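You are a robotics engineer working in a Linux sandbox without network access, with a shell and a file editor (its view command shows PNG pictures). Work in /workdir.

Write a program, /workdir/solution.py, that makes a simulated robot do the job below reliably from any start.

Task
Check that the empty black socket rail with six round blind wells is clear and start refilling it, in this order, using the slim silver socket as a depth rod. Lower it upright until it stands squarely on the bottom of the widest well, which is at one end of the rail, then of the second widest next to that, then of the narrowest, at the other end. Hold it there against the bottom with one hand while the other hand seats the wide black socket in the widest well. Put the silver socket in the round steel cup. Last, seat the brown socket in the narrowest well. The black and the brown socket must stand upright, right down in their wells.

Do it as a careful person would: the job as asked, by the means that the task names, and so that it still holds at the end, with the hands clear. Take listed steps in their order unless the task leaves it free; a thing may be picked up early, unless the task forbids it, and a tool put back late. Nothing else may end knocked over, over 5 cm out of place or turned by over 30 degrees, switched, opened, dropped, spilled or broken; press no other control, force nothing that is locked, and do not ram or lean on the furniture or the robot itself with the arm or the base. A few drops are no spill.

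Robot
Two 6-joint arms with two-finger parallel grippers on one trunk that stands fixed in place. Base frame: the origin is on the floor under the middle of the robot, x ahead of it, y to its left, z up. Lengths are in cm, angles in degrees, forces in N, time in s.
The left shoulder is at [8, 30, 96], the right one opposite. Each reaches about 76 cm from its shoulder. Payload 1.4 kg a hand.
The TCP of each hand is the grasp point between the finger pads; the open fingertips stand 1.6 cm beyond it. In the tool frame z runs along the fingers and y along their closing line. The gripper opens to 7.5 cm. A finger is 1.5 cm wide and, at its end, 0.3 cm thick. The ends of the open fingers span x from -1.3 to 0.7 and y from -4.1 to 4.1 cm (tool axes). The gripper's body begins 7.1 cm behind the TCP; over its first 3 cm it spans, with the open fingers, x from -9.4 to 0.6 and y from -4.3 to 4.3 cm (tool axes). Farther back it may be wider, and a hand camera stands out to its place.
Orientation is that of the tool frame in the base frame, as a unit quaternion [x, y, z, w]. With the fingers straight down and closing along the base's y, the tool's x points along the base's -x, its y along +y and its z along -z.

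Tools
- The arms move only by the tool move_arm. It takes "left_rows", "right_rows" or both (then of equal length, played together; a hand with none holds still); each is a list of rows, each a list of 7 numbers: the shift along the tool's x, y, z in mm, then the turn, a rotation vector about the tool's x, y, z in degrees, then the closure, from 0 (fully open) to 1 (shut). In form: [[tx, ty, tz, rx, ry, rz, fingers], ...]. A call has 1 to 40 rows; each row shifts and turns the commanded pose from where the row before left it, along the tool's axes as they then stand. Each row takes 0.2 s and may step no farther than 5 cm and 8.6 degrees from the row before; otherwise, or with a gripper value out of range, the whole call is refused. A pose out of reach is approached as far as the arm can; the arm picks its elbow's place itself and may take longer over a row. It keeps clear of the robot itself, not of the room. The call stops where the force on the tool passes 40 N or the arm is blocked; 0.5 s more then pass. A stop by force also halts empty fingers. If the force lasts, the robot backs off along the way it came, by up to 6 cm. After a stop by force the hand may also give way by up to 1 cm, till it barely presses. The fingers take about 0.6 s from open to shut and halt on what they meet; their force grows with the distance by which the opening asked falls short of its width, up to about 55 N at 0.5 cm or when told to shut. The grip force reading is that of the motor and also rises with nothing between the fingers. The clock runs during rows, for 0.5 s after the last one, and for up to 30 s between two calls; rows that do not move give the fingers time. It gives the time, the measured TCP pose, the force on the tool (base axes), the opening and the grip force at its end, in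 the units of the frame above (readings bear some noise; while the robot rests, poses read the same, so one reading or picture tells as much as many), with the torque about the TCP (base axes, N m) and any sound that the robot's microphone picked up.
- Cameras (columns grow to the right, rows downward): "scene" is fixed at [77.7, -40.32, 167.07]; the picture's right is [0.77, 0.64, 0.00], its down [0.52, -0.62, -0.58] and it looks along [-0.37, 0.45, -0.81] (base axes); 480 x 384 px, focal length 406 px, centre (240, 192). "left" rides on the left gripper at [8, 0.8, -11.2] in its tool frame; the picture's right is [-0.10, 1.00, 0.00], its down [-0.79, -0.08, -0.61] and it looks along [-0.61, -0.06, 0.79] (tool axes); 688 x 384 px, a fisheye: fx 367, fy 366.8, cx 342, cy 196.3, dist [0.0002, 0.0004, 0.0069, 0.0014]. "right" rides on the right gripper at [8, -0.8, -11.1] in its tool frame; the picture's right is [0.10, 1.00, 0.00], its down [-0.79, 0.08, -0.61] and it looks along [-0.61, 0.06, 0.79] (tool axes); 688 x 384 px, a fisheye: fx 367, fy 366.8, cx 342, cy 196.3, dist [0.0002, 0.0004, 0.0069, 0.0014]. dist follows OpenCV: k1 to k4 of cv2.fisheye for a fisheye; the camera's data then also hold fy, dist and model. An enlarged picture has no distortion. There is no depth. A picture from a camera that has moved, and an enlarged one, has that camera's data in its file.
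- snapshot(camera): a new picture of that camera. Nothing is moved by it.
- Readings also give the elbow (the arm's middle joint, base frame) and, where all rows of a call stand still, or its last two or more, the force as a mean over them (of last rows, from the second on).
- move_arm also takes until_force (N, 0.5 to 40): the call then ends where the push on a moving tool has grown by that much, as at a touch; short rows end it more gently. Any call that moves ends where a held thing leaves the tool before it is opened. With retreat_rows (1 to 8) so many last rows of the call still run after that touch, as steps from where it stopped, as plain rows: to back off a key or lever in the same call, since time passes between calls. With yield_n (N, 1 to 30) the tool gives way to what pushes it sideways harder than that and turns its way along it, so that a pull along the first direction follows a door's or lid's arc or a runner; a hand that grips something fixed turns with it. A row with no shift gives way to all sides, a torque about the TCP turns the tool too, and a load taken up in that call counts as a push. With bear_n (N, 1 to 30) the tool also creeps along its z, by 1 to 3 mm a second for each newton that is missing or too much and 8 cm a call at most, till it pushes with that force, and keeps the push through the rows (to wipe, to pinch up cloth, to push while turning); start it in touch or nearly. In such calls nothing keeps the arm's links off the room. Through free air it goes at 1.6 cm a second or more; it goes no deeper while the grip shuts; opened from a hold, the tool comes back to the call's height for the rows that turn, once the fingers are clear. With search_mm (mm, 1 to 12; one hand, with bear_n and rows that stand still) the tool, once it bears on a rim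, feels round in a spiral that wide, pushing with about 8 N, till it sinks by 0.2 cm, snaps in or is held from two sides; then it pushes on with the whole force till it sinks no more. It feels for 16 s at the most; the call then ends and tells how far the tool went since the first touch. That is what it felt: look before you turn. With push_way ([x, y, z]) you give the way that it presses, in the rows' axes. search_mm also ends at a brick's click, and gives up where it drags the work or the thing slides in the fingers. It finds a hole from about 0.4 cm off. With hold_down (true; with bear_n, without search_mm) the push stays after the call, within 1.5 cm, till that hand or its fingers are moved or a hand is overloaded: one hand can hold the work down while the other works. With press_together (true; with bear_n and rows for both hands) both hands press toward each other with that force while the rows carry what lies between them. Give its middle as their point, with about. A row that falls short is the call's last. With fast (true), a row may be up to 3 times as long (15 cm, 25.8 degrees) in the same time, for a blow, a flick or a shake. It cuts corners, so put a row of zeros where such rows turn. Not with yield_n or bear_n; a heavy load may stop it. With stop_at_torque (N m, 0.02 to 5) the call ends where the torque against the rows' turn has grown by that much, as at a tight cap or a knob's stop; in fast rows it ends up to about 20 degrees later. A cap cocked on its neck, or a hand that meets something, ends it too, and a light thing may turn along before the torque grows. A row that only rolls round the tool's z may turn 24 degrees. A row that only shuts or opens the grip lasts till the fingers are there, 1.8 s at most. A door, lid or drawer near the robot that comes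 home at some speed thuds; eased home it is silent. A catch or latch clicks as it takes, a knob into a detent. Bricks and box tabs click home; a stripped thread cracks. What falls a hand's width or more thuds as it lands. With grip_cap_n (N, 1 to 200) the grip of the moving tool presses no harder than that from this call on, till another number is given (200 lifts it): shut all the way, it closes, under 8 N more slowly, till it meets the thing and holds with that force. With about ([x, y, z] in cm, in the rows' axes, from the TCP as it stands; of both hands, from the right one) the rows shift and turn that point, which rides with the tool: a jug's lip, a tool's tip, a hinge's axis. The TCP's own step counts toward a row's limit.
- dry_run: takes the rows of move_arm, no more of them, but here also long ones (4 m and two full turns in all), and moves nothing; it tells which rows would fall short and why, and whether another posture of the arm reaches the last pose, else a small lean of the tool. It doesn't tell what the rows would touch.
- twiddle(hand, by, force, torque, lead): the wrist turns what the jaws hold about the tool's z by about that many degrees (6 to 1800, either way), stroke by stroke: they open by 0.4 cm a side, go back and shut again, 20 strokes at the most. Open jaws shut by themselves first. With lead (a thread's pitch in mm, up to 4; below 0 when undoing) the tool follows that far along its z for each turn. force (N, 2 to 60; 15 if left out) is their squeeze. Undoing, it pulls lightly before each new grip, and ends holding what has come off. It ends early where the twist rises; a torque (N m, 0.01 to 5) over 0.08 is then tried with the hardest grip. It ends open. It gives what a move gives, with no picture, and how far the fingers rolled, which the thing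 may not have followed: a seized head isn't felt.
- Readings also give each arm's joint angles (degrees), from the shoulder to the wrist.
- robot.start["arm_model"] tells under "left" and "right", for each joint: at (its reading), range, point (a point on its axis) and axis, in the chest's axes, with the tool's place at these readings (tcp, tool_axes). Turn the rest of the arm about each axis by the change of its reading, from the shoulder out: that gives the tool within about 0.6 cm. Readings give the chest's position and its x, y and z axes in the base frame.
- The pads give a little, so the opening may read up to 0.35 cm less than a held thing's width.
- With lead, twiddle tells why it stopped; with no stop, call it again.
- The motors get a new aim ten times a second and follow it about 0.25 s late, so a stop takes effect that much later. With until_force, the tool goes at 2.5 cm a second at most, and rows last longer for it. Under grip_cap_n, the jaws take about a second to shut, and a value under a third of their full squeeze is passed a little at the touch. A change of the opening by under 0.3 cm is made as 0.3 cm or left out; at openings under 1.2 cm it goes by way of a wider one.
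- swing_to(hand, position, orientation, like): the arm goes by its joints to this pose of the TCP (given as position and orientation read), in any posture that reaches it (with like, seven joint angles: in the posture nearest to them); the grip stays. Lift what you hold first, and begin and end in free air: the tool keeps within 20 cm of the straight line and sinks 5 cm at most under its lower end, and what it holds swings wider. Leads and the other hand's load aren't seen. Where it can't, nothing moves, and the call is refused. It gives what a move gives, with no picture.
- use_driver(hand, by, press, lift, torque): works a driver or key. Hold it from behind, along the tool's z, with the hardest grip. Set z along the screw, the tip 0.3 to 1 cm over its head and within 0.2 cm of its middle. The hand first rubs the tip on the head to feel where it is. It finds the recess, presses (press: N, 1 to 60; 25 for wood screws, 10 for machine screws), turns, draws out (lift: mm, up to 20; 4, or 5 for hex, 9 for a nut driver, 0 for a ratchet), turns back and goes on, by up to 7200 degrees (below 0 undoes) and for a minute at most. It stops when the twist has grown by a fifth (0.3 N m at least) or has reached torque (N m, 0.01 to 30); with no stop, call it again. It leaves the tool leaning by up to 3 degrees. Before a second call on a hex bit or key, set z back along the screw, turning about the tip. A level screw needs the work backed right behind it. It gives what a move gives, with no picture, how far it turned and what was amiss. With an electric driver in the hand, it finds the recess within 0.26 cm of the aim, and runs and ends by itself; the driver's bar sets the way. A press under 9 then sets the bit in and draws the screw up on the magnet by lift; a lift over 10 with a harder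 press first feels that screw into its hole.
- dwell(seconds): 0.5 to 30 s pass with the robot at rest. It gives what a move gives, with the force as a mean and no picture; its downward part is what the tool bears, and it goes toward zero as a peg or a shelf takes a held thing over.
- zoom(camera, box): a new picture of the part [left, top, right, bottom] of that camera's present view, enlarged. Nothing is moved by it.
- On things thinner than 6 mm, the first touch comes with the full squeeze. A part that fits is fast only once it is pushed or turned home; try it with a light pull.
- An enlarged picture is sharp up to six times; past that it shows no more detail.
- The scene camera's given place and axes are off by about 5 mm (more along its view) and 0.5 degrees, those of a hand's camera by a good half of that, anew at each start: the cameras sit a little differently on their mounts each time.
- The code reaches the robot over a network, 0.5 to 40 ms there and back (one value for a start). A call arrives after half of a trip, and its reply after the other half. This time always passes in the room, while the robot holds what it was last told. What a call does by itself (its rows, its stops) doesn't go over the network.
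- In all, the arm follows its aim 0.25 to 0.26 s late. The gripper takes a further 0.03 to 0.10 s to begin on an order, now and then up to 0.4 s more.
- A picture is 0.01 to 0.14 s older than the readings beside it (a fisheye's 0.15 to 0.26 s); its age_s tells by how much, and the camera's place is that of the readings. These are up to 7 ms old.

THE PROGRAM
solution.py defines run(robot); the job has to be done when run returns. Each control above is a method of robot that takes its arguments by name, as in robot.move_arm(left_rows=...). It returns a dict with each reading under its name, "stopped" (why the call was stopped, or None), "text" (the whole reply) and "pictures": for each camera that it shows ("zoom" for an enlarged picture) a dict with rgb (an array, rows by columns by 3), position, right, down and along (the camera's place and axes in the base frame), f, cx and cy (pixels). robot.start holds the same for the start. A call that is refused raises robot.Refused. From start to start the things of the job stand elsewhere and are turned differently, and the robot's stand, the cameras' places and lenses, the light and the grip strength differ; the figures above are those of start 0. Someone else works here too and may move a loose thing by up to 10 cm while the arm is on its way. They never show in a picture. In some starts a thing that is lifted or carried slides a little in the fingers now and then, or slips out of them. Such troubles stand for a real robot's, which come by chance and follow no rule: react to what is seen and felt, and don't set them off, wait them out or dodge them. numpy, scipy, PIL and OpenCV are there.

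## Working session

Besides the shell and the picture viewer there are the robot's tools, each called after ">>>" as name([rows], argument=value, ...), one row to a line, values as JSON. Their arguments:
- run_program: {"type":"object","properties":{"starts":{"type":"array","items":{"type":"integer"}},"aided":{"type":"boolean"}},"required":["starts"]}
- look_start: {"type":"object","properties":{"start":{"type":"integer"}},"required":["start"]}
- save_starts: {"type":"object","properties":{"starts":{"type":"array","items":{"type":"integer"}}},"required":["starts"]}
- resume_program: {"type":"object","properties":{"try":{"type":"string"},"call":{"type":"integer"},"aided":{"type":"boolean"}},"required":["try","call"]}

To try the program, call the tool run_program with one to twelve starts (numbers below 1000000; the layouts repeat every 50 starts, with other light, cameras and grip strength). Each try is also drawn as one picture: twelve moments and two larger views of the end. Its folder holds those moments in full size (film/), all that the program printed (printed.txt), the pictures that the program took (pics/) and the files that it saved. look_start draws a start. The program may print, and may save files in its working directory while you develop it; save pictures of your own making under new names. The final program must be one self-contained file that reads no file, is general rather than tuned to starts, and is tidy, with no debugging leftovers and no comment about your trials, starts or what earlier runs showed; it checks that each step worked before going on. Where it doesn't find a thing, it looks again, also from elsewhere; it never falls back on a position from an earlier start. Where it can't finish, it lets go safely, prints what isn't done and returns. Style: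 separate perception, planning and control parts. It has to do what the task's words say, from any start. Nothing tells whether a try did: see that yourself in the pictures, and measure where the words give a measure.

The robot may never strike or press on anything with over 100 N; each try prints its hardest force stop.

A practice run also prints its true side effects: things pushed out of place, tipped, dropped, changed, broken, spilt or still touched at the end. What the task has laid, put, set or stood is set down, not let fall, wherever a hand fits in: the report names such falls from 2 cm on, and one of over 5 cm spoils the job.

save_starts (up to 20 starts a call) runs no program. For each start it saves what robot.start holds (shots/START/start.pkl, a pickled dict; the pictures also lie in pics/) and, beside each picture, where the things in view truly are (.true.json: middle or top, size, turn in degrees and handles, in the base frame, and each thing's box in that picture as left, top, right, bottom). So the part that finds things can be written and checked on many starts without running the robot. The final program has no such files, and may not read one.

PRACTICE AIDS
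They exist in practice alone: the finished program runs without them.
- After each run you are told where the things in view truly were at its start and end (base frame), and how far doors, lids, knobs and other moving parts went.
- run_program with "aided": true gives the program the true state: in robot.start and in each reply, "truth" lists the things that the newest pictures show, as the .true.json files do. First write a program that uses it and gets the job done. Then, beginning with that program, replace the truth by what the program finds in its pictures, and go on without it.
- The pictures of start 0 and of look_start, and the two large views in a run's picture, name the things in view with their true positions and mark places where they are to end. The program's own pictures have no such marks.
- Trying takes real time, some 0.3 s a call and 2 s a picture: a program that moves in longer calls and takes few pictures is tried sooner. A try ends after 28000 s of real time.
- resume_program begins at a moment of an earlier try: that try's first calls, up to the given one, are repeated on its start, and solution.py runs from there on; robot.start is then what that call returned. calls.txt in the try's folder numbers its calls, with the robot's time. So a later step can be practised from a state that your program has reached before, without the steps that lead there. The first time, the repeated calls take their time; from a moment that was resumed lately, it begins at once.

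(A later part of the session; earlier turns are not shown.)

>>> run_program(starts=[134,135,136,137,138,139,150,151,152,153,154,155], aided=true)

```text
start 134: the program ran to its end; ended at 381 s after 331 calls; force stops 0; side effects: none; picture: runs/027_start134/film.png
truly, at the start (base frame, cm): deep socket middle [40.5, 5.9, 88.5], turned 160.0 degrees; 21 mm well of the 14 to 21 mm rail top [62.0, 6.9, 86.4], turned -120.0 degrees; 19 mm well of the 14 to 21 mm rail top [60.2, 3.8, 86.4], turned -120.0 degrees; 14 mm well of the 14 to 21 mm rail top [53.8, -7.3, 86.4], turned -120.0 degrees; impact socket middle [49.0, 19.8, 87.5], turned 159.0 degrees; steel parts cup middle [61.1, -34.1, 88.5], turned -85.0 degrees; wrench socket middle [41.4, -2.9, 88.0], turned 76.0 degrees; angle iron middle [39.5, -36.3, 87.5], turned -90.0 degrees; box of staples middle [41.5, 36.0, 87.7], turned -80.0 degrees; wire wheel middle [53.0, 44.5, 98.5], turned to 0.0 degrees (shut 0.0, open 360.0); tape measure middle [53.9, -46.8, 89.5], turned -50.0 degrees; grinder switch middle [46.1, 56.0, 89.6], turned to -0.0 degrees (shut 0.0, open 50.0); socket rail middle [58.0, 0.0, 87.1], turned -120.0 degrees
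truly, at the end (base frame, cm): deep socket middle [61.4, -33.9, 88.8], turned 112.0 degrees; 21 mm well of the 14 to 21 mm rail top [62.0, 6.9, 86.4], turned -120.0 degrees; 19 mm well of the 14 to 21 mm rail top [60.2, 3.7, 86.4], turned -120.0 degrees; 14 mm well of the 14 to 21 mm rail top [53.8, -7.4, 86.4], turned -120.0 degrees; impact socket middle [61.9, 6.7, 87.9], turned 149.0 degrees; steel parts cup middle [61.1, -34.1, 88.5], turned -86.0 degrees; wrench socket middle [53.6, -7.5, 88.4], turned 64.0 degrees; wire wheel eye shield middle [43.4, 44.5, 107.3], turned to -0.0 degrees (shut 0.0, open 70.0); angle iron middle [39.5, -36.3, 87.5], turned -90.0 degrees; box of staples middle [41.5, 36.0, 87.7], turned -80.0 degrees; wire wheel middle [53.0, 44.5, 98.5], turned to 0.0 degrees (shut 0.0, open 360.0); tape measure middle [53.9, -46.8, 89.5], turned -50.0 degrees; grinder switch middle [46.1, 56.0, 89.6], turned to -0.0 degrees (shut 0.0, open 50.0)
truly, parts that move: wire wheel turns from 0 (shut) to 360 (open) degrees: 0 at the start, 0 to 0 on the way, 0 at the end; grinder switch turns from 0 (shut) to 50 (open) degrees: -0 at the start, -0 to -0 on the way, -0 at the end; wire wheel eye shield turns from 0 (shut) to 70 (open) degrees: -0 at the start, -0 to -0 on the way, -0 at the end

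start 135: the program ran to its end; ended at 354 s after 306 calls; force stops 0; side effects: none; picture: runs/027_start135/film.png
truly, at the start (base frame, cm): deep socket middle [39.8, -5.0, 88.5], turned -38.0 degrees; 21 mm well of the 14 to 21 mm rail top [62.0, 6.9, 86.4], turned -120.0 degrees; 19 mm well of the 14 to 21 mm rail top [60.2, 3.8, 86.4], turned -120.0 degrees; 14 mm well of the 14 to 21 mm rail top [53.8, -7.3, 86.4], turned -120.0 degrees; impact socket middle [37.9, 16.4, 87.5], turned -90.0 degrees; steel parts cup middle [55.0, -32.7, 88.5], turned 109.0 degrees; wrench socket middle [44.4, -26.5, 88.0], turned 54.0 degrees; angle iron middle [39.5, -36.3, 87.5], turned -90.0 degrees; box of staples middle [41.5, 36.0, 87.7], turned -80.0 degrees; wire wheel eye shield middle [43.4, 44.5, 107.3], turned to -0.0 degrees (shut 0.0, open 70.0); wire wheel middle [53.0, 44.5, 98.5], turned to 0.0 degrees (shut 0.0, open 360.0); tape measure middle [53.9, -46.8, 89.5], turned -50.0 degrees; grinder switch middle [46.1, 56.0, 89.6], turned to -0.0 degrees (shut 0.0, open 50.0); socket rail middle [58.0, 0.0, 87.1], turned -120.0 degrees; grinding wheel middle [53.0, 67.5, 98.5], turned to 0.0 degrees (shut 0.0, open 360.0)
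truly, at the end (base frame, cm): deep socket middle [55.1, -32.7, 88.8], turned -76.0 degrees; 21 mm well of the 14 to 21 mm rail top [62.1, 7.0, 86.4], turned -120.0 degrees; 19 mm well of the 14 to 21 mm rail top [60.3, 3.9, 86.4], turned -120.0 degrees; 14 mm well of the 14 to 21 mm rail top [53.9, -7.2, 86.4], turned -120.0 degrees; impact socket middle [62.1, 7.2, 87.9], turned -90.0 degrees; steel parts cup middle [55.0, -32.7, 88.5], turned 109.0 degrees; wrench socket middle [54.0, -7.3, 88.4], turned 75.0 degrees; wire wheel eye shield middle [43.4, 44.5, 107.3], turned to -0.0 degrees (shut 0.0, open 70.0); box of staples middle [41.5, 36.0, 87.7], turned -80.0 degrees; angle iron middle [39.5, -36.3, 87.5], turned -90.0 degrees; wire wheel middle [53.0, 44.5, 98.5], turned to 0.0 degrees (shut 0.0, open 360.0); grinder switch middle [46.1, 56.0, 89.6], turned to -0.0 degrees (shut 0.0, open 50.0); tape measure middle [53.9, -46.8, 89.5], turned -50.0 degrees; socket rail middle [58.1, 0.1, 87.1], turned -120.0 degrees; grinding wheel middle [53.0, 67.5, 98.5], turned to 0.0 degrees (shut 0.0, open 360.0)
truly, parts that move: wire wheel eye shield turns from 0 (shut) to 70 (open) degrees: -0 at the start, -0 to -0 on the way, -0 at the end; wire wheel turns from 0 (shut) to 360 (open) degrees: 0 at the start, 0 to 0 on the way, 0 at the end; grinder switch turns from 0 (shut) to 50 (open) degrees: -0 at the start, -0 to -0 on the way, -0 at the end; grinding wheel turns from 0 (shut) to 360 (open) degrees: 0 at the start, 0 to 0 on the way, 0 at the end

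start 136: the program ran to its end; ended at 371 s after 327 calls; force stops 0; side effects: none; picture: runs/027_start136/film.png
truly, at the start (base frame, cm): deep socket middle [43.0, 14.7, 88.5], turned 64.0 degrees; 21 mm well of the 14 to 21 mm rail top [67.0, 21.9, 86.4], turned -120.0 degrees; 19 mm well of the 14 to 21 mm rail top [65.2, 18.8, 86.4], turned -120.0 degrees; 14 mm well of the 14 to 21 mm rail top [58.8, 7.7, 86.4], turned -120.0 degrees; impact socket middle [49.7, 22.1, 87.5], turned 96.0 degrees; steel parts cup middle [65.0, -17.5, 88.5], turned 139.0 degrees; wrench socket middle [51.1, 7.6, 88.0], turned -122.0 degrees; angle iron middle [44.5, -21.3, 87.5], turned -90.0 degrees; tape measure middle [58.9, -31.8, 89.5], turned -50.0 degrees; box of staples middle [46.5, 51.0, 87.7], turned -80.0 degrees; socket rail middle [63.0, 15.0, 87.1], turned -120.0 degrees; wire wheel middle [58.0, 59.5, 98.5], turned to 0.0 degrees (shut 0.0, open 360.0)
truly, at the end (base frame, cm): deep socket middle [65.0, -17.7, 88.8], turned 16.0 degrees; 21 mm well of the 14 to 21 mm rail top [66.8, 21.7, 86.4], turned -120.0 degrees; 19 mm well of the 14 to 21 mm rail top [65.0, 18.6, 86.4], turned -120.0 degrees; 14 mm well of the 14 to 21 mm rail top [58.6, 7.4, 86.4], turned -120.0 degrees; impact socket middle [66.7, 21.8, 87.9], turned 99.0 degrees; steel parts cup middle [65.0, -17.5, 88.5], turned 139.0 degrees; wrench socket middle [58.4, 7.4, 88.4], turned -138.0 degrees; angle iron middle [44.5, -21.3, 87.5], turned -90.0 degrees; box of staples middle [46.5, 51.0, 87.7], turned -80.0 degrees; tape measure middle [58.9, -31.8, 89.5], turned -50.0 degrees; socket rail middle [62.8, 14.8, 87.1], turned -120.0 degrees; wire wheel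 middle [58.0, 59.5, 98.5], turned to 0.0 degrees (shut 0.0, open 360.0)
truly, parts that move: wire wheel turns from 0 (shut) to 360 (open) degrees: 0 at the start, 0 to 0 on the way, 0 at the end

start 137: the program ran to its end; ended at 399 s after 351 calls; force stops 0; side effects: none; picture: runs/027_start137/film.png
truly, at the start (base frame, cm): deep socket middle [47.3, 6.6, 88.5], turned 23.0 degrees; 21 mm well of the 14 to 21 mm rail top [62.0, 6.9, 86.4], turned -120.0 degrees; 19 mm well of the 14 to 21 mm rail top [60.2, 3.8, 86.4], turned -120.0 degrees; 14 mm well of the 14 to 21 mm rail top [53.8, -7.3, 86.4], turned -120.0 degrees; impact socket middle [43.6, 14.0, 87.5], turned 57.0 degrees; steel parts cup middle [64.2, -32.7, 88.5], turned 95.0 degrees; wrench socket middle [56.8, -16.2, 88.0], turned 65.0 degrees; angle iron middle [39.5, -36.3, 87.5], turned -90.0 degrees; box of staples middle [41.5, 36.0, 87.7], turned -80.0 degrees; wire wheel eye shield middle [43.4, 44.5, 107.3], turned to -0.0 degrees (shut 0.0, open 70.0); wire wheel middle [53.0, 44.5, 98.5], turned to 0.0 degrees (shut 0.0, open 360.0); tape measure middle [53.9, -46.8, 89.5], turned -50.0 degrees; grinder switch middle [46.1, 56.0, 89.6], turned to -0.0 degrees (shut 0.0, open 50.0); socket rail middle [58.0, 0.0, 87.1], turned -120.0 degrees; grinding wheel middle [53.0, 67.5, 98.5], turned to 0.0 degrees (shut 0.0, open 360.0)
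truly, at the end (base frame, cm): deep socket middle [64.0, -32.7, 88.8], turned -27.0 degrees; 21 mm well of the 14 to 21 mm rail top [62.3, 6.7, 86.4], turned -121.0 degrees; 19 mm well of the 14 to 21 mm rail top [60.4, 3.6, 86.4], turned -121.0 degrees; 14 mm well of the 14 to 21 mm rail top [53.8, -7.4, 86.4], turned -121.0 degrees; impact socket middle [62.3, 6.8, 87.9], turned 54.0 degrees; steel parts cup middle [64.2, -32.7, 88.5], turned 95.0 degrees; wrench socket middle [53.6, -7.5, 88.4], turned 75.0 degrees; angle iron middle [39.5, -36.3, 87.5], turned -90.0 degrees; box of staples middle [41.5, 36.0, 87.7], turned -80.0 degrees; wire wheel eye shield middle [43.4, 44.5, 107.3], turned to -0.0 degrees (shut 0.0, open 70.0); wire wheel middle [53.0, 44.5, 98.5], turned to 0.0 degrees (shut 0.0, open 360.0); tape measure middle [53.9, -46.8, 89.5], turned -50.0 degrees; grinder switch middle [46.1, 56.0, 89.6], turned to -0.0 degrees (shut 0.0, open 50.0); socket rail middle [58.1, -0.1, 87.1], turned -121.0 degrees; grinding wheel middle [53.0, 67.5, 98.5], turned to 0.0 degrees (shut 0.0, open 360.0)
truly, parts that move: wire wheel eye shield turns from 0 (shut) to 70 (open) degrees: -0 at the start, -0 to -0 on the way, -0 at the end; wire wheel turns from 0 (shut) to 360 (open) degrees: 0 at the start, 0 to 0 on the way, 0 at the end; grinder switch turns from 0 (shut) to 50 (open) degrees: -0 at the start, -0 to -0 on the way, -0 at the end; grinding wheel turns from 0 (shut) to 360 (open) degrees: 0 at the start, 0 to 0 on the way, 0 at the end

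start 138: the program ran to its end; ended at 380 s after 326 calls; force stops 0; side effects: none; picture: runs/027_start138/film.png
truly, at the start (base frame, cm): deep socket middle [45.0, -6.2, 88.5], turned -154.0 degrees; 21 mm well of the 14 to 21 mm rail top [62.0, 11.9, 86.4], turned -120.0 degrees; 19 mm well of the 14 to 21 mm rail top [60.2, 8.8, 86.4], turned -120.0 degrees; 14 mm well of the 14 to 21 mm rail top [53.8, -2.3, 86.4], turned -120.0 degrees; impact socket middle [38.8, 16.1, 87.5], turned 131.0 degrees; steel parts cup middle [57.6, -25.6, 88.5], turned 146.0 degrees; wrench socket middle [56.8, -8.8, 88.0], turned 25.0 degrees; angle iron middle [39.5, -31.3, 87.5], turned -90.0 degrees; box of staples middle [41.5, 41.0, 87.7], turned -80.0 degrees; wire wheel middle [53.0, 49.5, 98.5], turned to 0.0 degrees (shut 0.0, open 360.0); tape measure middle [53.9, -41.8, 89.5], turned -50.0 degrees; wire wheel eye shield middle [43.4, 49.5, 107.3], turned to -0.0 degrees (shut 0.0, open 70.0); socket rail middle [58.0, 5.0, 87.1], turned -120.0 degrees; grinder switch middle [46.1, 61.0, 89.6], turned to -0.0 degrees (shut 0.0, open 50.0); bench grinder cord middle [80.1, 41.2, 90.0]
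truly, at the end (base frame, cm): deep socket middle [57.9, -25.4, 88.8], turned 179.0 degrees; 21 mm well of the 14 to 21 mm rail top [62.1, 11.9, 86.4], turned -120.0 degrees; 19 mm well of the 14 to 21 mm rail top [60.3, 8.8, 86.4], turned -120.0 degrees; 14 mm well of the 14 to 21 mm rail top [53.8, -2.3, 86.4], turned -120.0 degrees; impact socket middle [62.3, 11.9, 87.9], turned 134.0 degrees; steel parts cup middle [57.6, -25.6, 88.5], turned 146.0 degrees; wrench socket middle [53.9, -2.2, 88.4], turned 32.0 degrees; angle iron middle [39.5, -31.3, 87.5], turned -90.0 degrees; box of staples middle [41.5, 41.0, 87.7], turned -80.0 degrees; wire wheel eye shield middle [43.4, 49.5, 107.3], turned to -0.0 degrees (shut 0.0, open 70.0); wire wheel middle [53.0, 49.5, 98.5], turned to 0.0 degrees (shut 0.0, open 360.0); tape measure middle [53.9, -41.8, 89.5], turned -50.0 degrees; grinder switch middle [46.1, 61.0, 89.6], turned to -0.0 degrees (shut 0.0, open 50.0); socket rail middle [58.1, 5.0, 87.1], turned -120.0 degrees; grinding wheel eye shield middle [43.4, 72.5, 107.3], turned to -0.0 degrees (shut 0.0, open 70.0)
truly, parts that move: wire wheel turns from 0 (shut) to 360 (open) degrees: 0 at the start, 0 to 0 on the way, 0 at the end; wire wheel eye shield turns from 0 (shut) to 70 (open) degrees: -0 at the start, -0 to -0 on the way, -0 at the end; grinder switch turns from 0 (shut) to 50 (open) degrees: -0 at the start, -0 to -0 on the way, -0 at the end; grinding wheel eye shield turns from 0 (shut) to 70 (open) degrees: -0 at the start, -0 to -0 on the way, -0 at the end

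start 139: the program ran to its end; ended at 355 s after 311 calls; force stops 0; side effects: none; picture: runs/027_start139/film.png
truly, at the start (base frame, cm): deep socket middle [48.5, 4.8, 88.5], turned -105.0 degrees; 21 mm well of the 14 to 21 mm rail top [62.0, 11.9, 86.4], turned -120.0 degrees; 19 mm well of the 14 to 21 mm rail top [60.2, 8.8, 86.4], turned -120.0 degrees; 14 mm well of the 14 to 21 mm rail top [53.8, -2.3, 86.4], turned -120.0 degrees; impact socket middle [52.4, 26.4, 87.5], turned -32.0 degrees; steel parts cup middle [59.0, -18.4, 88.5], turned 170.0 degrees; wrench socket middle [43.4, -6.0, 88.0], turned 175.0 degrees; angle iron middle [39.5, -31.3, 87.5], turned -90.0 degrees; box of staples middle [41.5, 41.0, 87.7], turned -80.0 degrees; wire wheel middle [53.0, 49.5, 98.5], turned to 0.0 degrees (shut 0.0, open 360.0); tape measure middle [53.9, -41.8, 89.5], turned -50.0 degrees; wire wheel eye shield middle [43.4, 49.5, 107.3], turned to -0.0 degrees (shut 0.0, open 70.0); socket rail middle [58.0, 5.0, 87.1], turned -120.0 degrees; grinder switch middle [46.1, 61.0, 89.6], turned to -0.0 degrees (shut 0.0, open 50.0); bench grinder cord middle [80.1, 41.2, 90.0]
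truly, at the end (base frame, cm): deep socket middle [59.6, -18.3, 88.8], turned -132.0 degrees; 21 mm well of the 14 to 21 mm rail top [62.0, 11.9, 86.4], turned -120.0 degrees; 19 mm well of the 14 to 21 mm rail top [60.2, 8.8, 86.4], turned -120.0 degrees; 14 mm well of the 14 to 21 mm rail top [53.7, -2.4, 86.4], turned -120.0 degrees; impact socket middle [62.2, 11.9, 87.9], turned -47.0 degrees; steel parts cup middle [59.0, -18.4, 88.5], turned 170.0 degrees; wrench socket middle [53.6, -2.3, 88.4], turned 173.0 degrees; angle iron middle [39.5, -31.3, 87.5], turned -90.0 degrees; box of staples middle [41.5, 41.0, 87.7], turned -80.0 degrees; wire wheel eye shield middle [43.4, 49.5, 107.3], turned to -0.0 degrees (shut 0.0, open 70.0); tape measure middle [53.9, -41.8, 89.5], turned -50.0 degrees; wire wheel middle [53.0, 49.5, 98.5], turned to 0.0 degrees (shut 0.0, open 360.0); grinder switch middle [46.1, 61.0, 89.6], turned to -0.0 degrees (shut 0.0, open 50.0); socket rail middle [58.0, 5.0, 87.1], turned -120.0 degrees; grinding wheel eye shield middle [43.4, 72.5, 107.3], turned to -0.0 degrees (shut 0.0, open 70.0)
truly, parts that move: wire wheel turns from 0 (shut) to 360 (open) degrees: 0 at the start, 0 to 0 on the way, 0 at the end; wire wheel eye shield turns from 0 (shut) to 70 (open) degrees: -0 at the start, -0 to -0 on the way, -0 at the end; grinder switch turns from 0 (shut) to 50 (open) degrees: -0 at the start, -0 to -0 on the way, -0 at the end; grinding wheel eye shield turns from 0 (shut) to 70 (open) degrees: -0 at the start, -0 to -0 on the way, -0 at the end

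start 150: the program ran to its end; ended at 378 s after 333 calls; force stops 0; side effects: none; picture: runs/027_start150/film.png
truly, at the start (base frame, cm): deep socket middle [46.3, 3.2, 88.5], turned -65.0 degrees; 21 mm well of the 14 to 21 mm rail top [62.0, 6.9, 86.4], turned -120.0 degrees; 19 mm well of the 14 to 21 mm rail top [60.2, 3.8, 86.4], turned -120.0 degrees; 14 mm well of the 14 to 21 mm rail top [53.8, -7.3, 86.4], turned -120.0 degrees; impact socket middle [52.3, 23.8, 87.5], turned 153.0 degrees; steel parts cup middle [68.9, -20.3, 88.5], turned 89.0 degrees; wrench socket middle [43.5, -3.1, 88.0], turned 81.0 degrees; angle iron middle [39.5, -36.3, 87.5], turned -90.0 degrees; box of staples middle [41.5, 36.0, 87.7], turned -80.0 degrees; wire wheel eye shield middle [43.4, 44.5, 107.3], turned to -0.0 degrees (shut 0.0, open 70.0); wire wheel middle [53.0, 44.5, 98.5], turned to 0.0 degrees (shut 0.0, open 360.0); tape measure middle [53.9, -46.8, 89.5], turned -50.0 degrees; grinder switch middle [46.1, 56.0, 89.6], turned to -0.0 degrees (shut 0.0, open 50.0); socket rail middle [58.0, 0.0, 87.1], turned -120.0 degrees; grinding wheel eye shield middle [43.4, 67.5, 107.3], turned to -0.0 degrees (shut 0.0, open 70.0); grinding wheel middle [53.0, 67.5, 98.5], turned to 0.0 degrees (shut 0.0, open 360.0)
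truly, at the end (base frame, cm): deep socket middle [68.8, -20.6, 88.8], turned -95.0 degrees; 21 mm well of the 14 to 21 mm rail top [62.1, 6.8, 86.4], turned -121.0 degrees; 19 mm well of the 14 to 21 mm rail top [60.3, 3.6, 86.4], turned -121.0 degrees; 14 mm well of the 14 to 21 mm rail top [53.7, -7.4, 86.4], turned -121.0 degrees; impact socket middle [62.3, 6.7, 87.9], turned 132.0 degrees; steel parts cup middle [68.9, -20.3, 88.5], turned 89.0 degrees; wrench socket middle [53.7, -7.4, 88.4], turned 70.0 degrees; angle iron middle [39.5, -36.3, 87.5], turned -90.0 degrees; wire wheel eye shield middle [43.4, 44.5, 107.3], turned to -0.0 degrees (shut 0.0, open 70.0); box of staples middle [41.5, 36.0, 87.7], turned -80.0 degrees; wire wheel middle [53.0, 44.5, 98.5], turned to 0.0 degrees (shut 0.0, open 360.0); tape measure middle [53.9, -46.8, 89.5], turned -50.0 degrees; grinder switch middle [46.1, 56.0, 89.6], turned to -0.0 degrees (shut 0.0, open 50.0); grinding wheel eye shield middle [43.4, 67.5, 107.3], turned to -0.0 degrees (shut 0.0, open 70.0); socket rail middle [58.1, -0.1, 87.1], turned -121.0 degrees
truly, parts that move: wire wheel eye shield turns from 0 (shut) to 70 (open) degrees: -0 at the start, -0 to -0 on the way, -0 at the end; wire wheel turns from 0 (shut) to 360 (open) degrees: 0 at the start, 0 to 0 on the way, 0 at the end; grinder switch turns from 0 (shut) to 50 (open) degrees: -0 at the start, -0 to -0 on the way, -0 at the end; grinding wheel eye shield turns from 0 (shut) to 70 (open) degrees: -0 at the start, -0 to -0 on the way, -0 at the end; grinding wheel turns from 0 (shut) to 360 (open) degrees: 0 at the start, 0 to 0 on the way, 0 at the end

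start 151: the program ran to its end; ended at 390 s after 315 calls; force stops 0; side effects: none; picture: runs/027_start151/film.png
truly, at the start (base frame, cm): deep socket middle [43.9, 4.7, 88.5], turned 139.0 degrees; 21 mm well of the 14 to 21 mm rail top [67.0, 1.9, 86.4], turned -120.0 degrees; 19 mm well of the 14 to 21 mm rail top [65.2, -1.2, 86.4], turned -120.0 degrees; 14 mm well of the 14 to 21 mm rail top [58.8, -12.3, 86.4], turned -120.0 degrees; impact socket middle [65.5, 13.5, 87.5], turned -37.0 degrees; steel parts cup middle [78.3, -19.9, 88.5], turned -133.0 degrees; wrench socket middle [50.4, -13.6, 88.0], turned -36.0 degrees; angle iron middle [44.5, -41.3, 87.5], turned -90.0 degrees; box of staples middle [46.5, 31.0, 87.7], turned -80.0 degrees; wire wheel eye shield middle [48.4, 39.5, 107.3], turned to -0.0 degrees (shut 0.0, open 70.0); grinder switch middle [51.1, 51.0, 89.6], turned to -0.0 degrees (shut 0.0, open 50.0); tape measure middle [58.9, -51.8, 89.5], turned -50.0 degrees; wire wheel middle [58.0, 39.5, 98.5], turned to 0.0 degrees (shut 0.0, open 360.0); socket rail middle [63.0, -5.0, 87.1], turned -120.0 degrees; grinding wheel middle [58.0, 62.5, 98.5], turned to 0.0 degrees (shut 0.0, open 360.0)
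truly, at the end (base frame, cm): deep socket middle [76.0, -20.4, 88.8], turned 52.0 degrees; 21 mm well of the 14 to 21 mm rail top [66.7, 1.9, 86.4], turned -120.0 degrees; 19 mm well of the 14 to 21 mm rail top [64.9, -1.3, 86.4], turned -120.0 degrees; 14 mm well of the 14 to 21 mm rail top [58.6, -12.5, 86.4], turned -120.0 degrees; impact socket middle [66.7, 1.8, 87.9], turned -58.0 degrees; steel parts cup middle [78.3, -19.9, 88.5], turned -133.0 degrees; wrench socket middle [58.5, -12.5, 88.4], turned -25.0 degrees; wire wheel eye shield middle [48.4, 39.5, 107.3], turned to -0.0 degrees (shut 0.0, open 70.0); box of staples middle [46.5, 31.0, 87.7], turned -80.0 degrees; angle iron middle [44.5, -41.3, 87.5], turned -90.0 degrees; wire wheel middle [58.0, 39.5, 98.5], turned to 0.0 degrees (shut 0.0, open 360.0); grinder switch middle [51.1, 51.0, 89.6], turned to -0.0 degrees (shut 0.0, open 50.0); tape measure middle [58.9, -51.8, 89.5], turned -50.0 degrees; socket rail middle [62.8, -5.1, 87.1], turned -120.0 degrees; grinding wheel middle [58.0, 62.5, 98.5], turned to 0.0 degrees (shut 0.0, open 360.0)
truly, parts that move: wire wheel eye shield turns from 0 (shut) to 70 (open) degrees: -0 at the start, -0 to -0 on the way, -0 at the end; grinder switch turns from 0 (shut) to 50 (open) degrees: -0 at the start, -0 to -0 on the way, -0 at the end; wire wheel turns from 0 (shut) to 360 (open) degrees: 0 at the start, 0 to 0 on the way, 0 at the end; grinding wheel turns from 0 (shut) to 360 (open) degrees: 0 at the start, 0 to 0 on the way, 0 at the end

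start 152: the program ran to its end; ended at 375 s after 324 calls; force stops 0; side effects: none; picture: runs/027_start152/film.png
truly, at the start (base frame, cm): deep socket middle [39.6, 3.5, 88.5], turned 10.0 degrees; 21 mm well of the 14 to 21 mm rail top [62.0, 11.9, 86.4], turned -120.0 degrees; 19 mm well of the 14 to 21 mm rail top [60.2, 8.8, 86.4], turned -120.0 degrees; 14 mm well of the 14 to 21 mm rail top [53.8, -2.3, 86.4], turned -120.0 degrees; impact socket middle [55.7, 25.1, 87.5], turned 59.0 degrees; steel parts cup middle [52.9, -28.5, 88.5], turned -79.0 degrees; wrench socket middle [42.4, -2.7, 88.0], turned 6.0 degrees; angle iron middle [39.5, -31.3, 87.5], turned -90.0 degrees; box of staples middle [41.5, 41.0, 87.7], turned -80.0 degrees; wire wheel middle [53.0, 49.5, 98.5], turned to 0.0 degrees (shut 0.0, open 360.0); tape measure middle [53.9, -41.8, 89.5], turned -50.0 degrees; wire wheel eye shield middle [43.4, 49.5, 107.3], turned to -0.0 degrees (shut 0.0, open 70.0); socket rail middle [58.0, 5.0, 87.1], turned -120.0 degrees; grinder switch middle [46.1, 61.0, 89.6], turned to -0.0 degrees (shut 0.0, open 50.0); bench grinder cord middle [80.1, 41.2, 90.0]
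truly, at the end (base frame, cm): deep socket middle [53.1, -28.6, 88.8], turned -33.0 degrees; 21 mm well of the 14 to 21 mm rail top [62.2, 11.8, 86.4], turned -121.0 degrees; 19 mm well of the 14 to 21 mm rail top [60.3, 8.7, 86.4], turned -121.0 degrees; 14 mm well of the 14 to 21 mm rail top [53.7, -2.4, 86.4], turned -121.0 degrees; impact socket middle [62.2, 11.6, 87.9], turned 46.0 degrees; steel parts cup middle [52.9, -28.5, 88.5], turned -79.0 degrees; wrench socket middle [53.6, -2.4, 88.4], turned -3.0 degrees; angle iron middle [39.5, -31.3, 87.5], turned -90.0 degrees; box of staples middle [41.5, 41.0, 87.7], turned -80.0 degrees; wire wheel eye shield middle [43.4, 49.5, 107.3], turned to -0.0 degrees (shut 0.0, open 70.0); wire wheel middle [53.0, 49.5, 98.5], turned to 0.0 degrees (shut 0.0, open 360.0); tape measure middle [53.9, -41.8, 89.5], turned -50.0 degrees; grinder switch middle [46.1, 61.0, 89.6], turned to -0.0 degrees (shut 0.0, open 50.0); socket rail middle [58.1, 4.9, 87.1], turned -121.0 degrees; grinding wheel eye shield middle [43.4, 72.5, 107.3], turned to -0.0 degrees (shut 0.0, open 70.0)
truly, parts that move: wire wheel turns from 0 (shut) to 360 (open) degrees: 0 at the start, 0 to 0 on the way, 0 at the end; wire wheel eye shield turns from 0 (shut) to 70 (open) degrees: -0 at the start, -0 to -0 on the way, -0 at the end; grinder switch turns from 0 (shut) to 50 (open) degrees: -0 at the start, -0 to -0 on the way, -0 at the end; grinding wheel eye shield turns from 0 (shut) to 70 (open) degrees: -0 at the start, -0 to -0 on the way, -0 at the end

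start 153: the program ran to its end; ended at 445 s after 377 calls; force stops 0; side effects: none; picture: runs/027_start153/film.png
truly, at the start (base frame, cm): deep socket middle [41.9, -1.5, 88.5], turned 161.0 degrees; 21 mm well of the 14 to 21 mm rail top [62.0, 1.9, 86.4], turned -120.0 degrees; 19 mm well of the 14 to 21 mm rail top [60.2, -1.2, 86.4], turned -120.0 degrees; 14 mm well of the 14 to 21 mm rail top [53.8, -12.3, 86.4], turned -120.0 degrees; impact socket middle [39.1, 3.1, 87.5], turned -121.0 degrees; steel parts cup middle [54.6, -34.6, 88.5], turned 76.0 degrees; wrench socket middle [55.4, -22.2, 88.0], turned -141.0 degrees; box of staples middle [41.5, 31.0, 87.7], turned -80.0 degrees; angle iron middle [39.5, -41.3, 87.5], turned -90.0 degrees; wire wheel eye shield middle [43.4, 39.5, 107.3], turned to -0.0 degrees (shut 0.0, open 70.0); grinder switch middle [46.1, 51.0, 89.6], turned to -0.0 degrees (shut 0.0, open 50.0); wire wheel middle [53.0, 39.5, 98.5], turned to 0.0 degrees (shut 0.0, open 360.0); tape measure middle [53.9, -51.8, 89.5], turned -50.0 degrees; socket rail middle [58.0, -5.0, 87.1], turned -120.0 degrees; grinding wheel middle [53.0, 62.5, 98.5], turned to 0.0 degrees (shut 0.0, open 360.0)
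truly, at the end (base frame, cm): deep socket middle [54.4, -34.8, 88.8], turned 117.0 degrees; 21 mm well of the 14 to 21 mm rail top [62.2, 2.1, 86.4], turned -121.0 degrees; 19 mm well of the 14 to 21 mm rail top [60.4, -1.1, 86.4], turned -121.0 degrees; 14 mm well of the 14 to 21 mm rail top [53.8, -12.1, 86.4], turned -121.0 degrees; impact socket middle [62.4, 2.1, 87.9], turned -106.0 degrees; steel parts cup middle [54.6, -34.6, 88.5], turned 76.0 degrees; wrench socket middle [53.8, -12.2, 88.4], turned -130.0 degrees; wire wheel eye shield middle [43.4, 39.5, 107.3], turned to -0.0 degrees (shut 0.0, open 70.0); box of staples middle [41.5, 31.0, 87.7], turned -80.0 degrees; angle iron middle [39.5, -41.3, 87.5], turned -90.0 degrees; wire wheel middle [53.0, 39.5, 98.5], turned to 0.0 degrees (shut 0.0, open 360.0); grinder switch middle [46.1, 51.0, 89.6], turned to -0.0 degrees (shut 0.0, open 50.0); tape measure middle [53.9, -51.8, 89.5], turned -50.0 degrees; grinding wheel middle [53.0, 62.5, 98.5], turned to 0.0 degrees (shut 0.0, open 360.0); socket rail middle [58.2, -4.8, 87.1], turned -121.0 degrees
truly, parts that move: wire wheel eye shield turns from 0 (shut) to 70 (open) degrees: -0 at the start, -0 to -0 on the way, -0 at the end; grinder switch turns from 0 (shut) to 50 (open) degrees: -0 at the start, -0 to -0 on the way, -0 at the end; wire wheel turns from 0 (shut) to 360 (open) degrees: 0 at the start, 0 to 0 on the way, 0 at the end; grinding wheel turns from 0 (shut) to 360 (open) degrees: 0 at the start, 0 to 0 on the way, 0 at the end
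188 Mishap: the black socket is not where it was.

start 154: the program ran to its end; ended at 409 s after 345 calls; force stops 0; side effects: none; picture: runs/027_start154/film.png
truly, at the start (base frame, cm): deep socket middle [45.5, 1.1, 88.5], turned 163.0 degrees; 21 mm well of the 14 to 21 mm rail top [67.0, 1.9, 86.4], turned -120.0 degrees; 19 mm well of the 14 to 21 mm rail top [65.2, -1.2, 86.4], turned -120.0 degrees; 14 mm well of the 14 to 21 mm rail top [58.8, -12.3, 86.4], turned -120.0 degrees; impact socket middle [55.2, 10.0, 87.5], turned 151.0 degrees; steel parts cup middle [58.7, -34.2, 88.5], turned 96.0 degrees; wrench socket middle [49.9, -9.6, 88.0], turned -39.0 degrees; angle iron middle [44.5, -41.3, 87.5], turned -90.0 degrees; box of staples middle [46.5, 31.0, 87.7], turned -80.0 degrees; wire wheel eye shield middle [48.4, 39.5, 107.3], turned to -0.0 degrees (shut 0.0, open 70.0); tape measure middle [58.9, -51.8, 89.5], turned -50.0 degrees; grinder switch middle [51.1, 51.0, 89.6], turned to -0.0 degrees (shut 0.0, open 50.0); wire wheel middle [58.0, 39.5, 98.5], turned to 0.0 degrees (shut 0.0, open 360.0); socket rail middle [63.0, -5.0, 87.1], turned -120.0 degrees; grinding wheel middle [58.0, 62.5, 98.5], turned to 0.0 degrees (shut 0.0, open 360.0)
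truly, at the end (base frame, cm): deep socket middle [59.0, -34.2, 88.8], turned 101.0 degrees; 21 mm well of the 14 to 21 mm rail top [66.9, 1.9, 86.4], turned -120.0 degrees; 19 mm well of the 14 to 21 mm rail top [65.1, -1.2, 86.4], turned -120.0 degrees; 14 mm well of the 14 to 21 mm rail top [58.8, -12.4, 86.4], turned -120.0 degrees; impact socket middle [67.0, 2.0, 87.9], turned 174.0 degrees; steel parts cup middle [58.7, -34.2, 88.5], turned 96.0 degrees; wrench socket middle [58.6, -12.4, 88.4], turned -46.0 degrees; wire wheel eye shield middle [48.4, 39.5, 107.3], turned to -0.0 degrees (shut 0.0, open 70.0); box of staples middle [46.5, 31.0, 87.7], turned -80.0 degrees; angle iron middle [44.5, -41.3, 87.5], turned -90.0 degrees; wire wheel middle [58.0, 39.5, 98.5], turned to 0.0 degrees (shut 0.0, open 360.0); grinder switch middle [51.1, 51.0, 89.6], turned to -0.0 degrees (shut 0.0, open 50.0); tape measure middle [58.9, -51.8, 89.5], turned -50.0 degrees; grinding wheel middle [58.0, 62.5, 98.5], turned to 0.0 degrees (shut 0.0, open 360.0); socket rail middle [62.9, -5.0, 87.1], turned -120.0 degrees
truly, parts that move: wire wheel eye shield turns from 0 (shut) to 70 (open) degrees: -0 at the start, -0 to -0 on the way, -0 at the end; grinder switch turns from 0 (shut) to 50 (open) degrees: -0 at the start, -0 to -0 on the way, -0 at the end; wire wheel turns from 0 (shut) to 360 (open) degrees: 0 at the start, 0 to 0 on the way, 0 at the end; grinding wheel turns from 0 (shut) to 360 (open) degrees: 0 at the start, 0 to 0 on the way, 0 at the end
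277 Mishap: the brown socket is not where it was.

start 155: the program ran to its end; ended at 393 s after 331 calls; force stops 0; side effects: none; picture: runs/027_start155/film.png
truly, at the start (base frame, cm): deep socket middle [44.1, 1.2, 88.5], turned -72.0 degrees; 21 mm well of the 14 to 21 mm rail top [62.0, 6.9, 86.4], turned -120.0 degrees; 19 mm well of the 14 to 21 mm rail top [60.2, 3.8, 86.4], turned -120.0 degrees; 14 mm well of the 14 to 21 mm rail top [53.8, -7.3, 86.4], turned -120.0 degrees; impact socket middle [60.7, 22.8, 87.5], turned 148.0 degrees; steel parts cup middle [73.5, -19.0, 88.5], turned -148.0 degrees; wrench socket middle [60.0, -20.3, 88.0], turned 156.0 degrees; angle iron middle [39.5, -36.3, 87.5], turned -90.0 degrees; box of staples middle [41.5, 36.0, 87.7], turned -80.0 degrees; wire wheel eye shield middle [43.4, 44.5, 107.3], turned to -0.0 degrees (shut 0.0, open 70.0); wire wheel middle [53.0, 44.5, 98.5], turned to 0.0 degrees (shut 0.0, open 360.0); tape measure middle [53.9, -46.8, 89.5], turned -50.0 degrees; grinder switch middle [46.1, 56.0, 89.6], turned to -0.0 degrees (shut 0.0, open 50.0); socket rail middle [58.0, 0.0, 87.1], turned -120.0 degrees
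truly, at the end (base frame, cm): deep socket middle [73.6, -19.2, 88.8], turned -88.0 degrees; 21 mm well of the 14 to 21 mm rail top [61.9, 6.9, 86.4], turned -120.0 degrees; 19 mm well of the 14 to 21 mm rail top [60.1, 3.7, 86.4], turned -120.0 degrees; 14 mm well of the 14 to 21 mm rail top [53.7, -7.4, 86.4], turned -120.0 degrees; impact socket middle [61.7, 6.9, 87.9], turned 133.0 degrees; steel parts cup middle [73.5, -19.0, 88.5], turned -148.0 degrees; wrench socket middle [53.7, -7.4, 88.4], turned 170.0 degrees; box of staples middle [41.5, 36.0, 87.7], turned -80.0 degrees; wire wheel eye shield middle [43.4, 44.5, 107.3], turned to -0.0 degrees (shut 0.0, open 70.0); angle iron middle [39.5, -36.3, 87.5], turned -90.0 degrees; wire wheel middle [53.0, 44.5, 98.5], turned to 0.0 degrees (shut 0.0, open 360.0); tape measure middle [53.9, -46.8, 89.5], turned -50.0 degrees; grinder switch middle [46.1, 56.0, 89.6], turned to -0.0 degrees (shut 0.0, open 50.0); socket rail middle [57.9, -0.1, 87.1], turned -120.0 degrees
truly, parts that move: wire wheel eye shield turns from 0 (shut) to 70 (open) degrees: -0 at the start, -0 to -0 on the way, -0 at the end; wire wheel turns from 0 (shut) to 360 (open) degrees: 0 at the start, 0 to 0 on the way, 0 at the end; grinder switch turns from 0 (shut) to 50 (open) degrees: -0 at the start, -0 to -0 on the way, -0 at the end
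```

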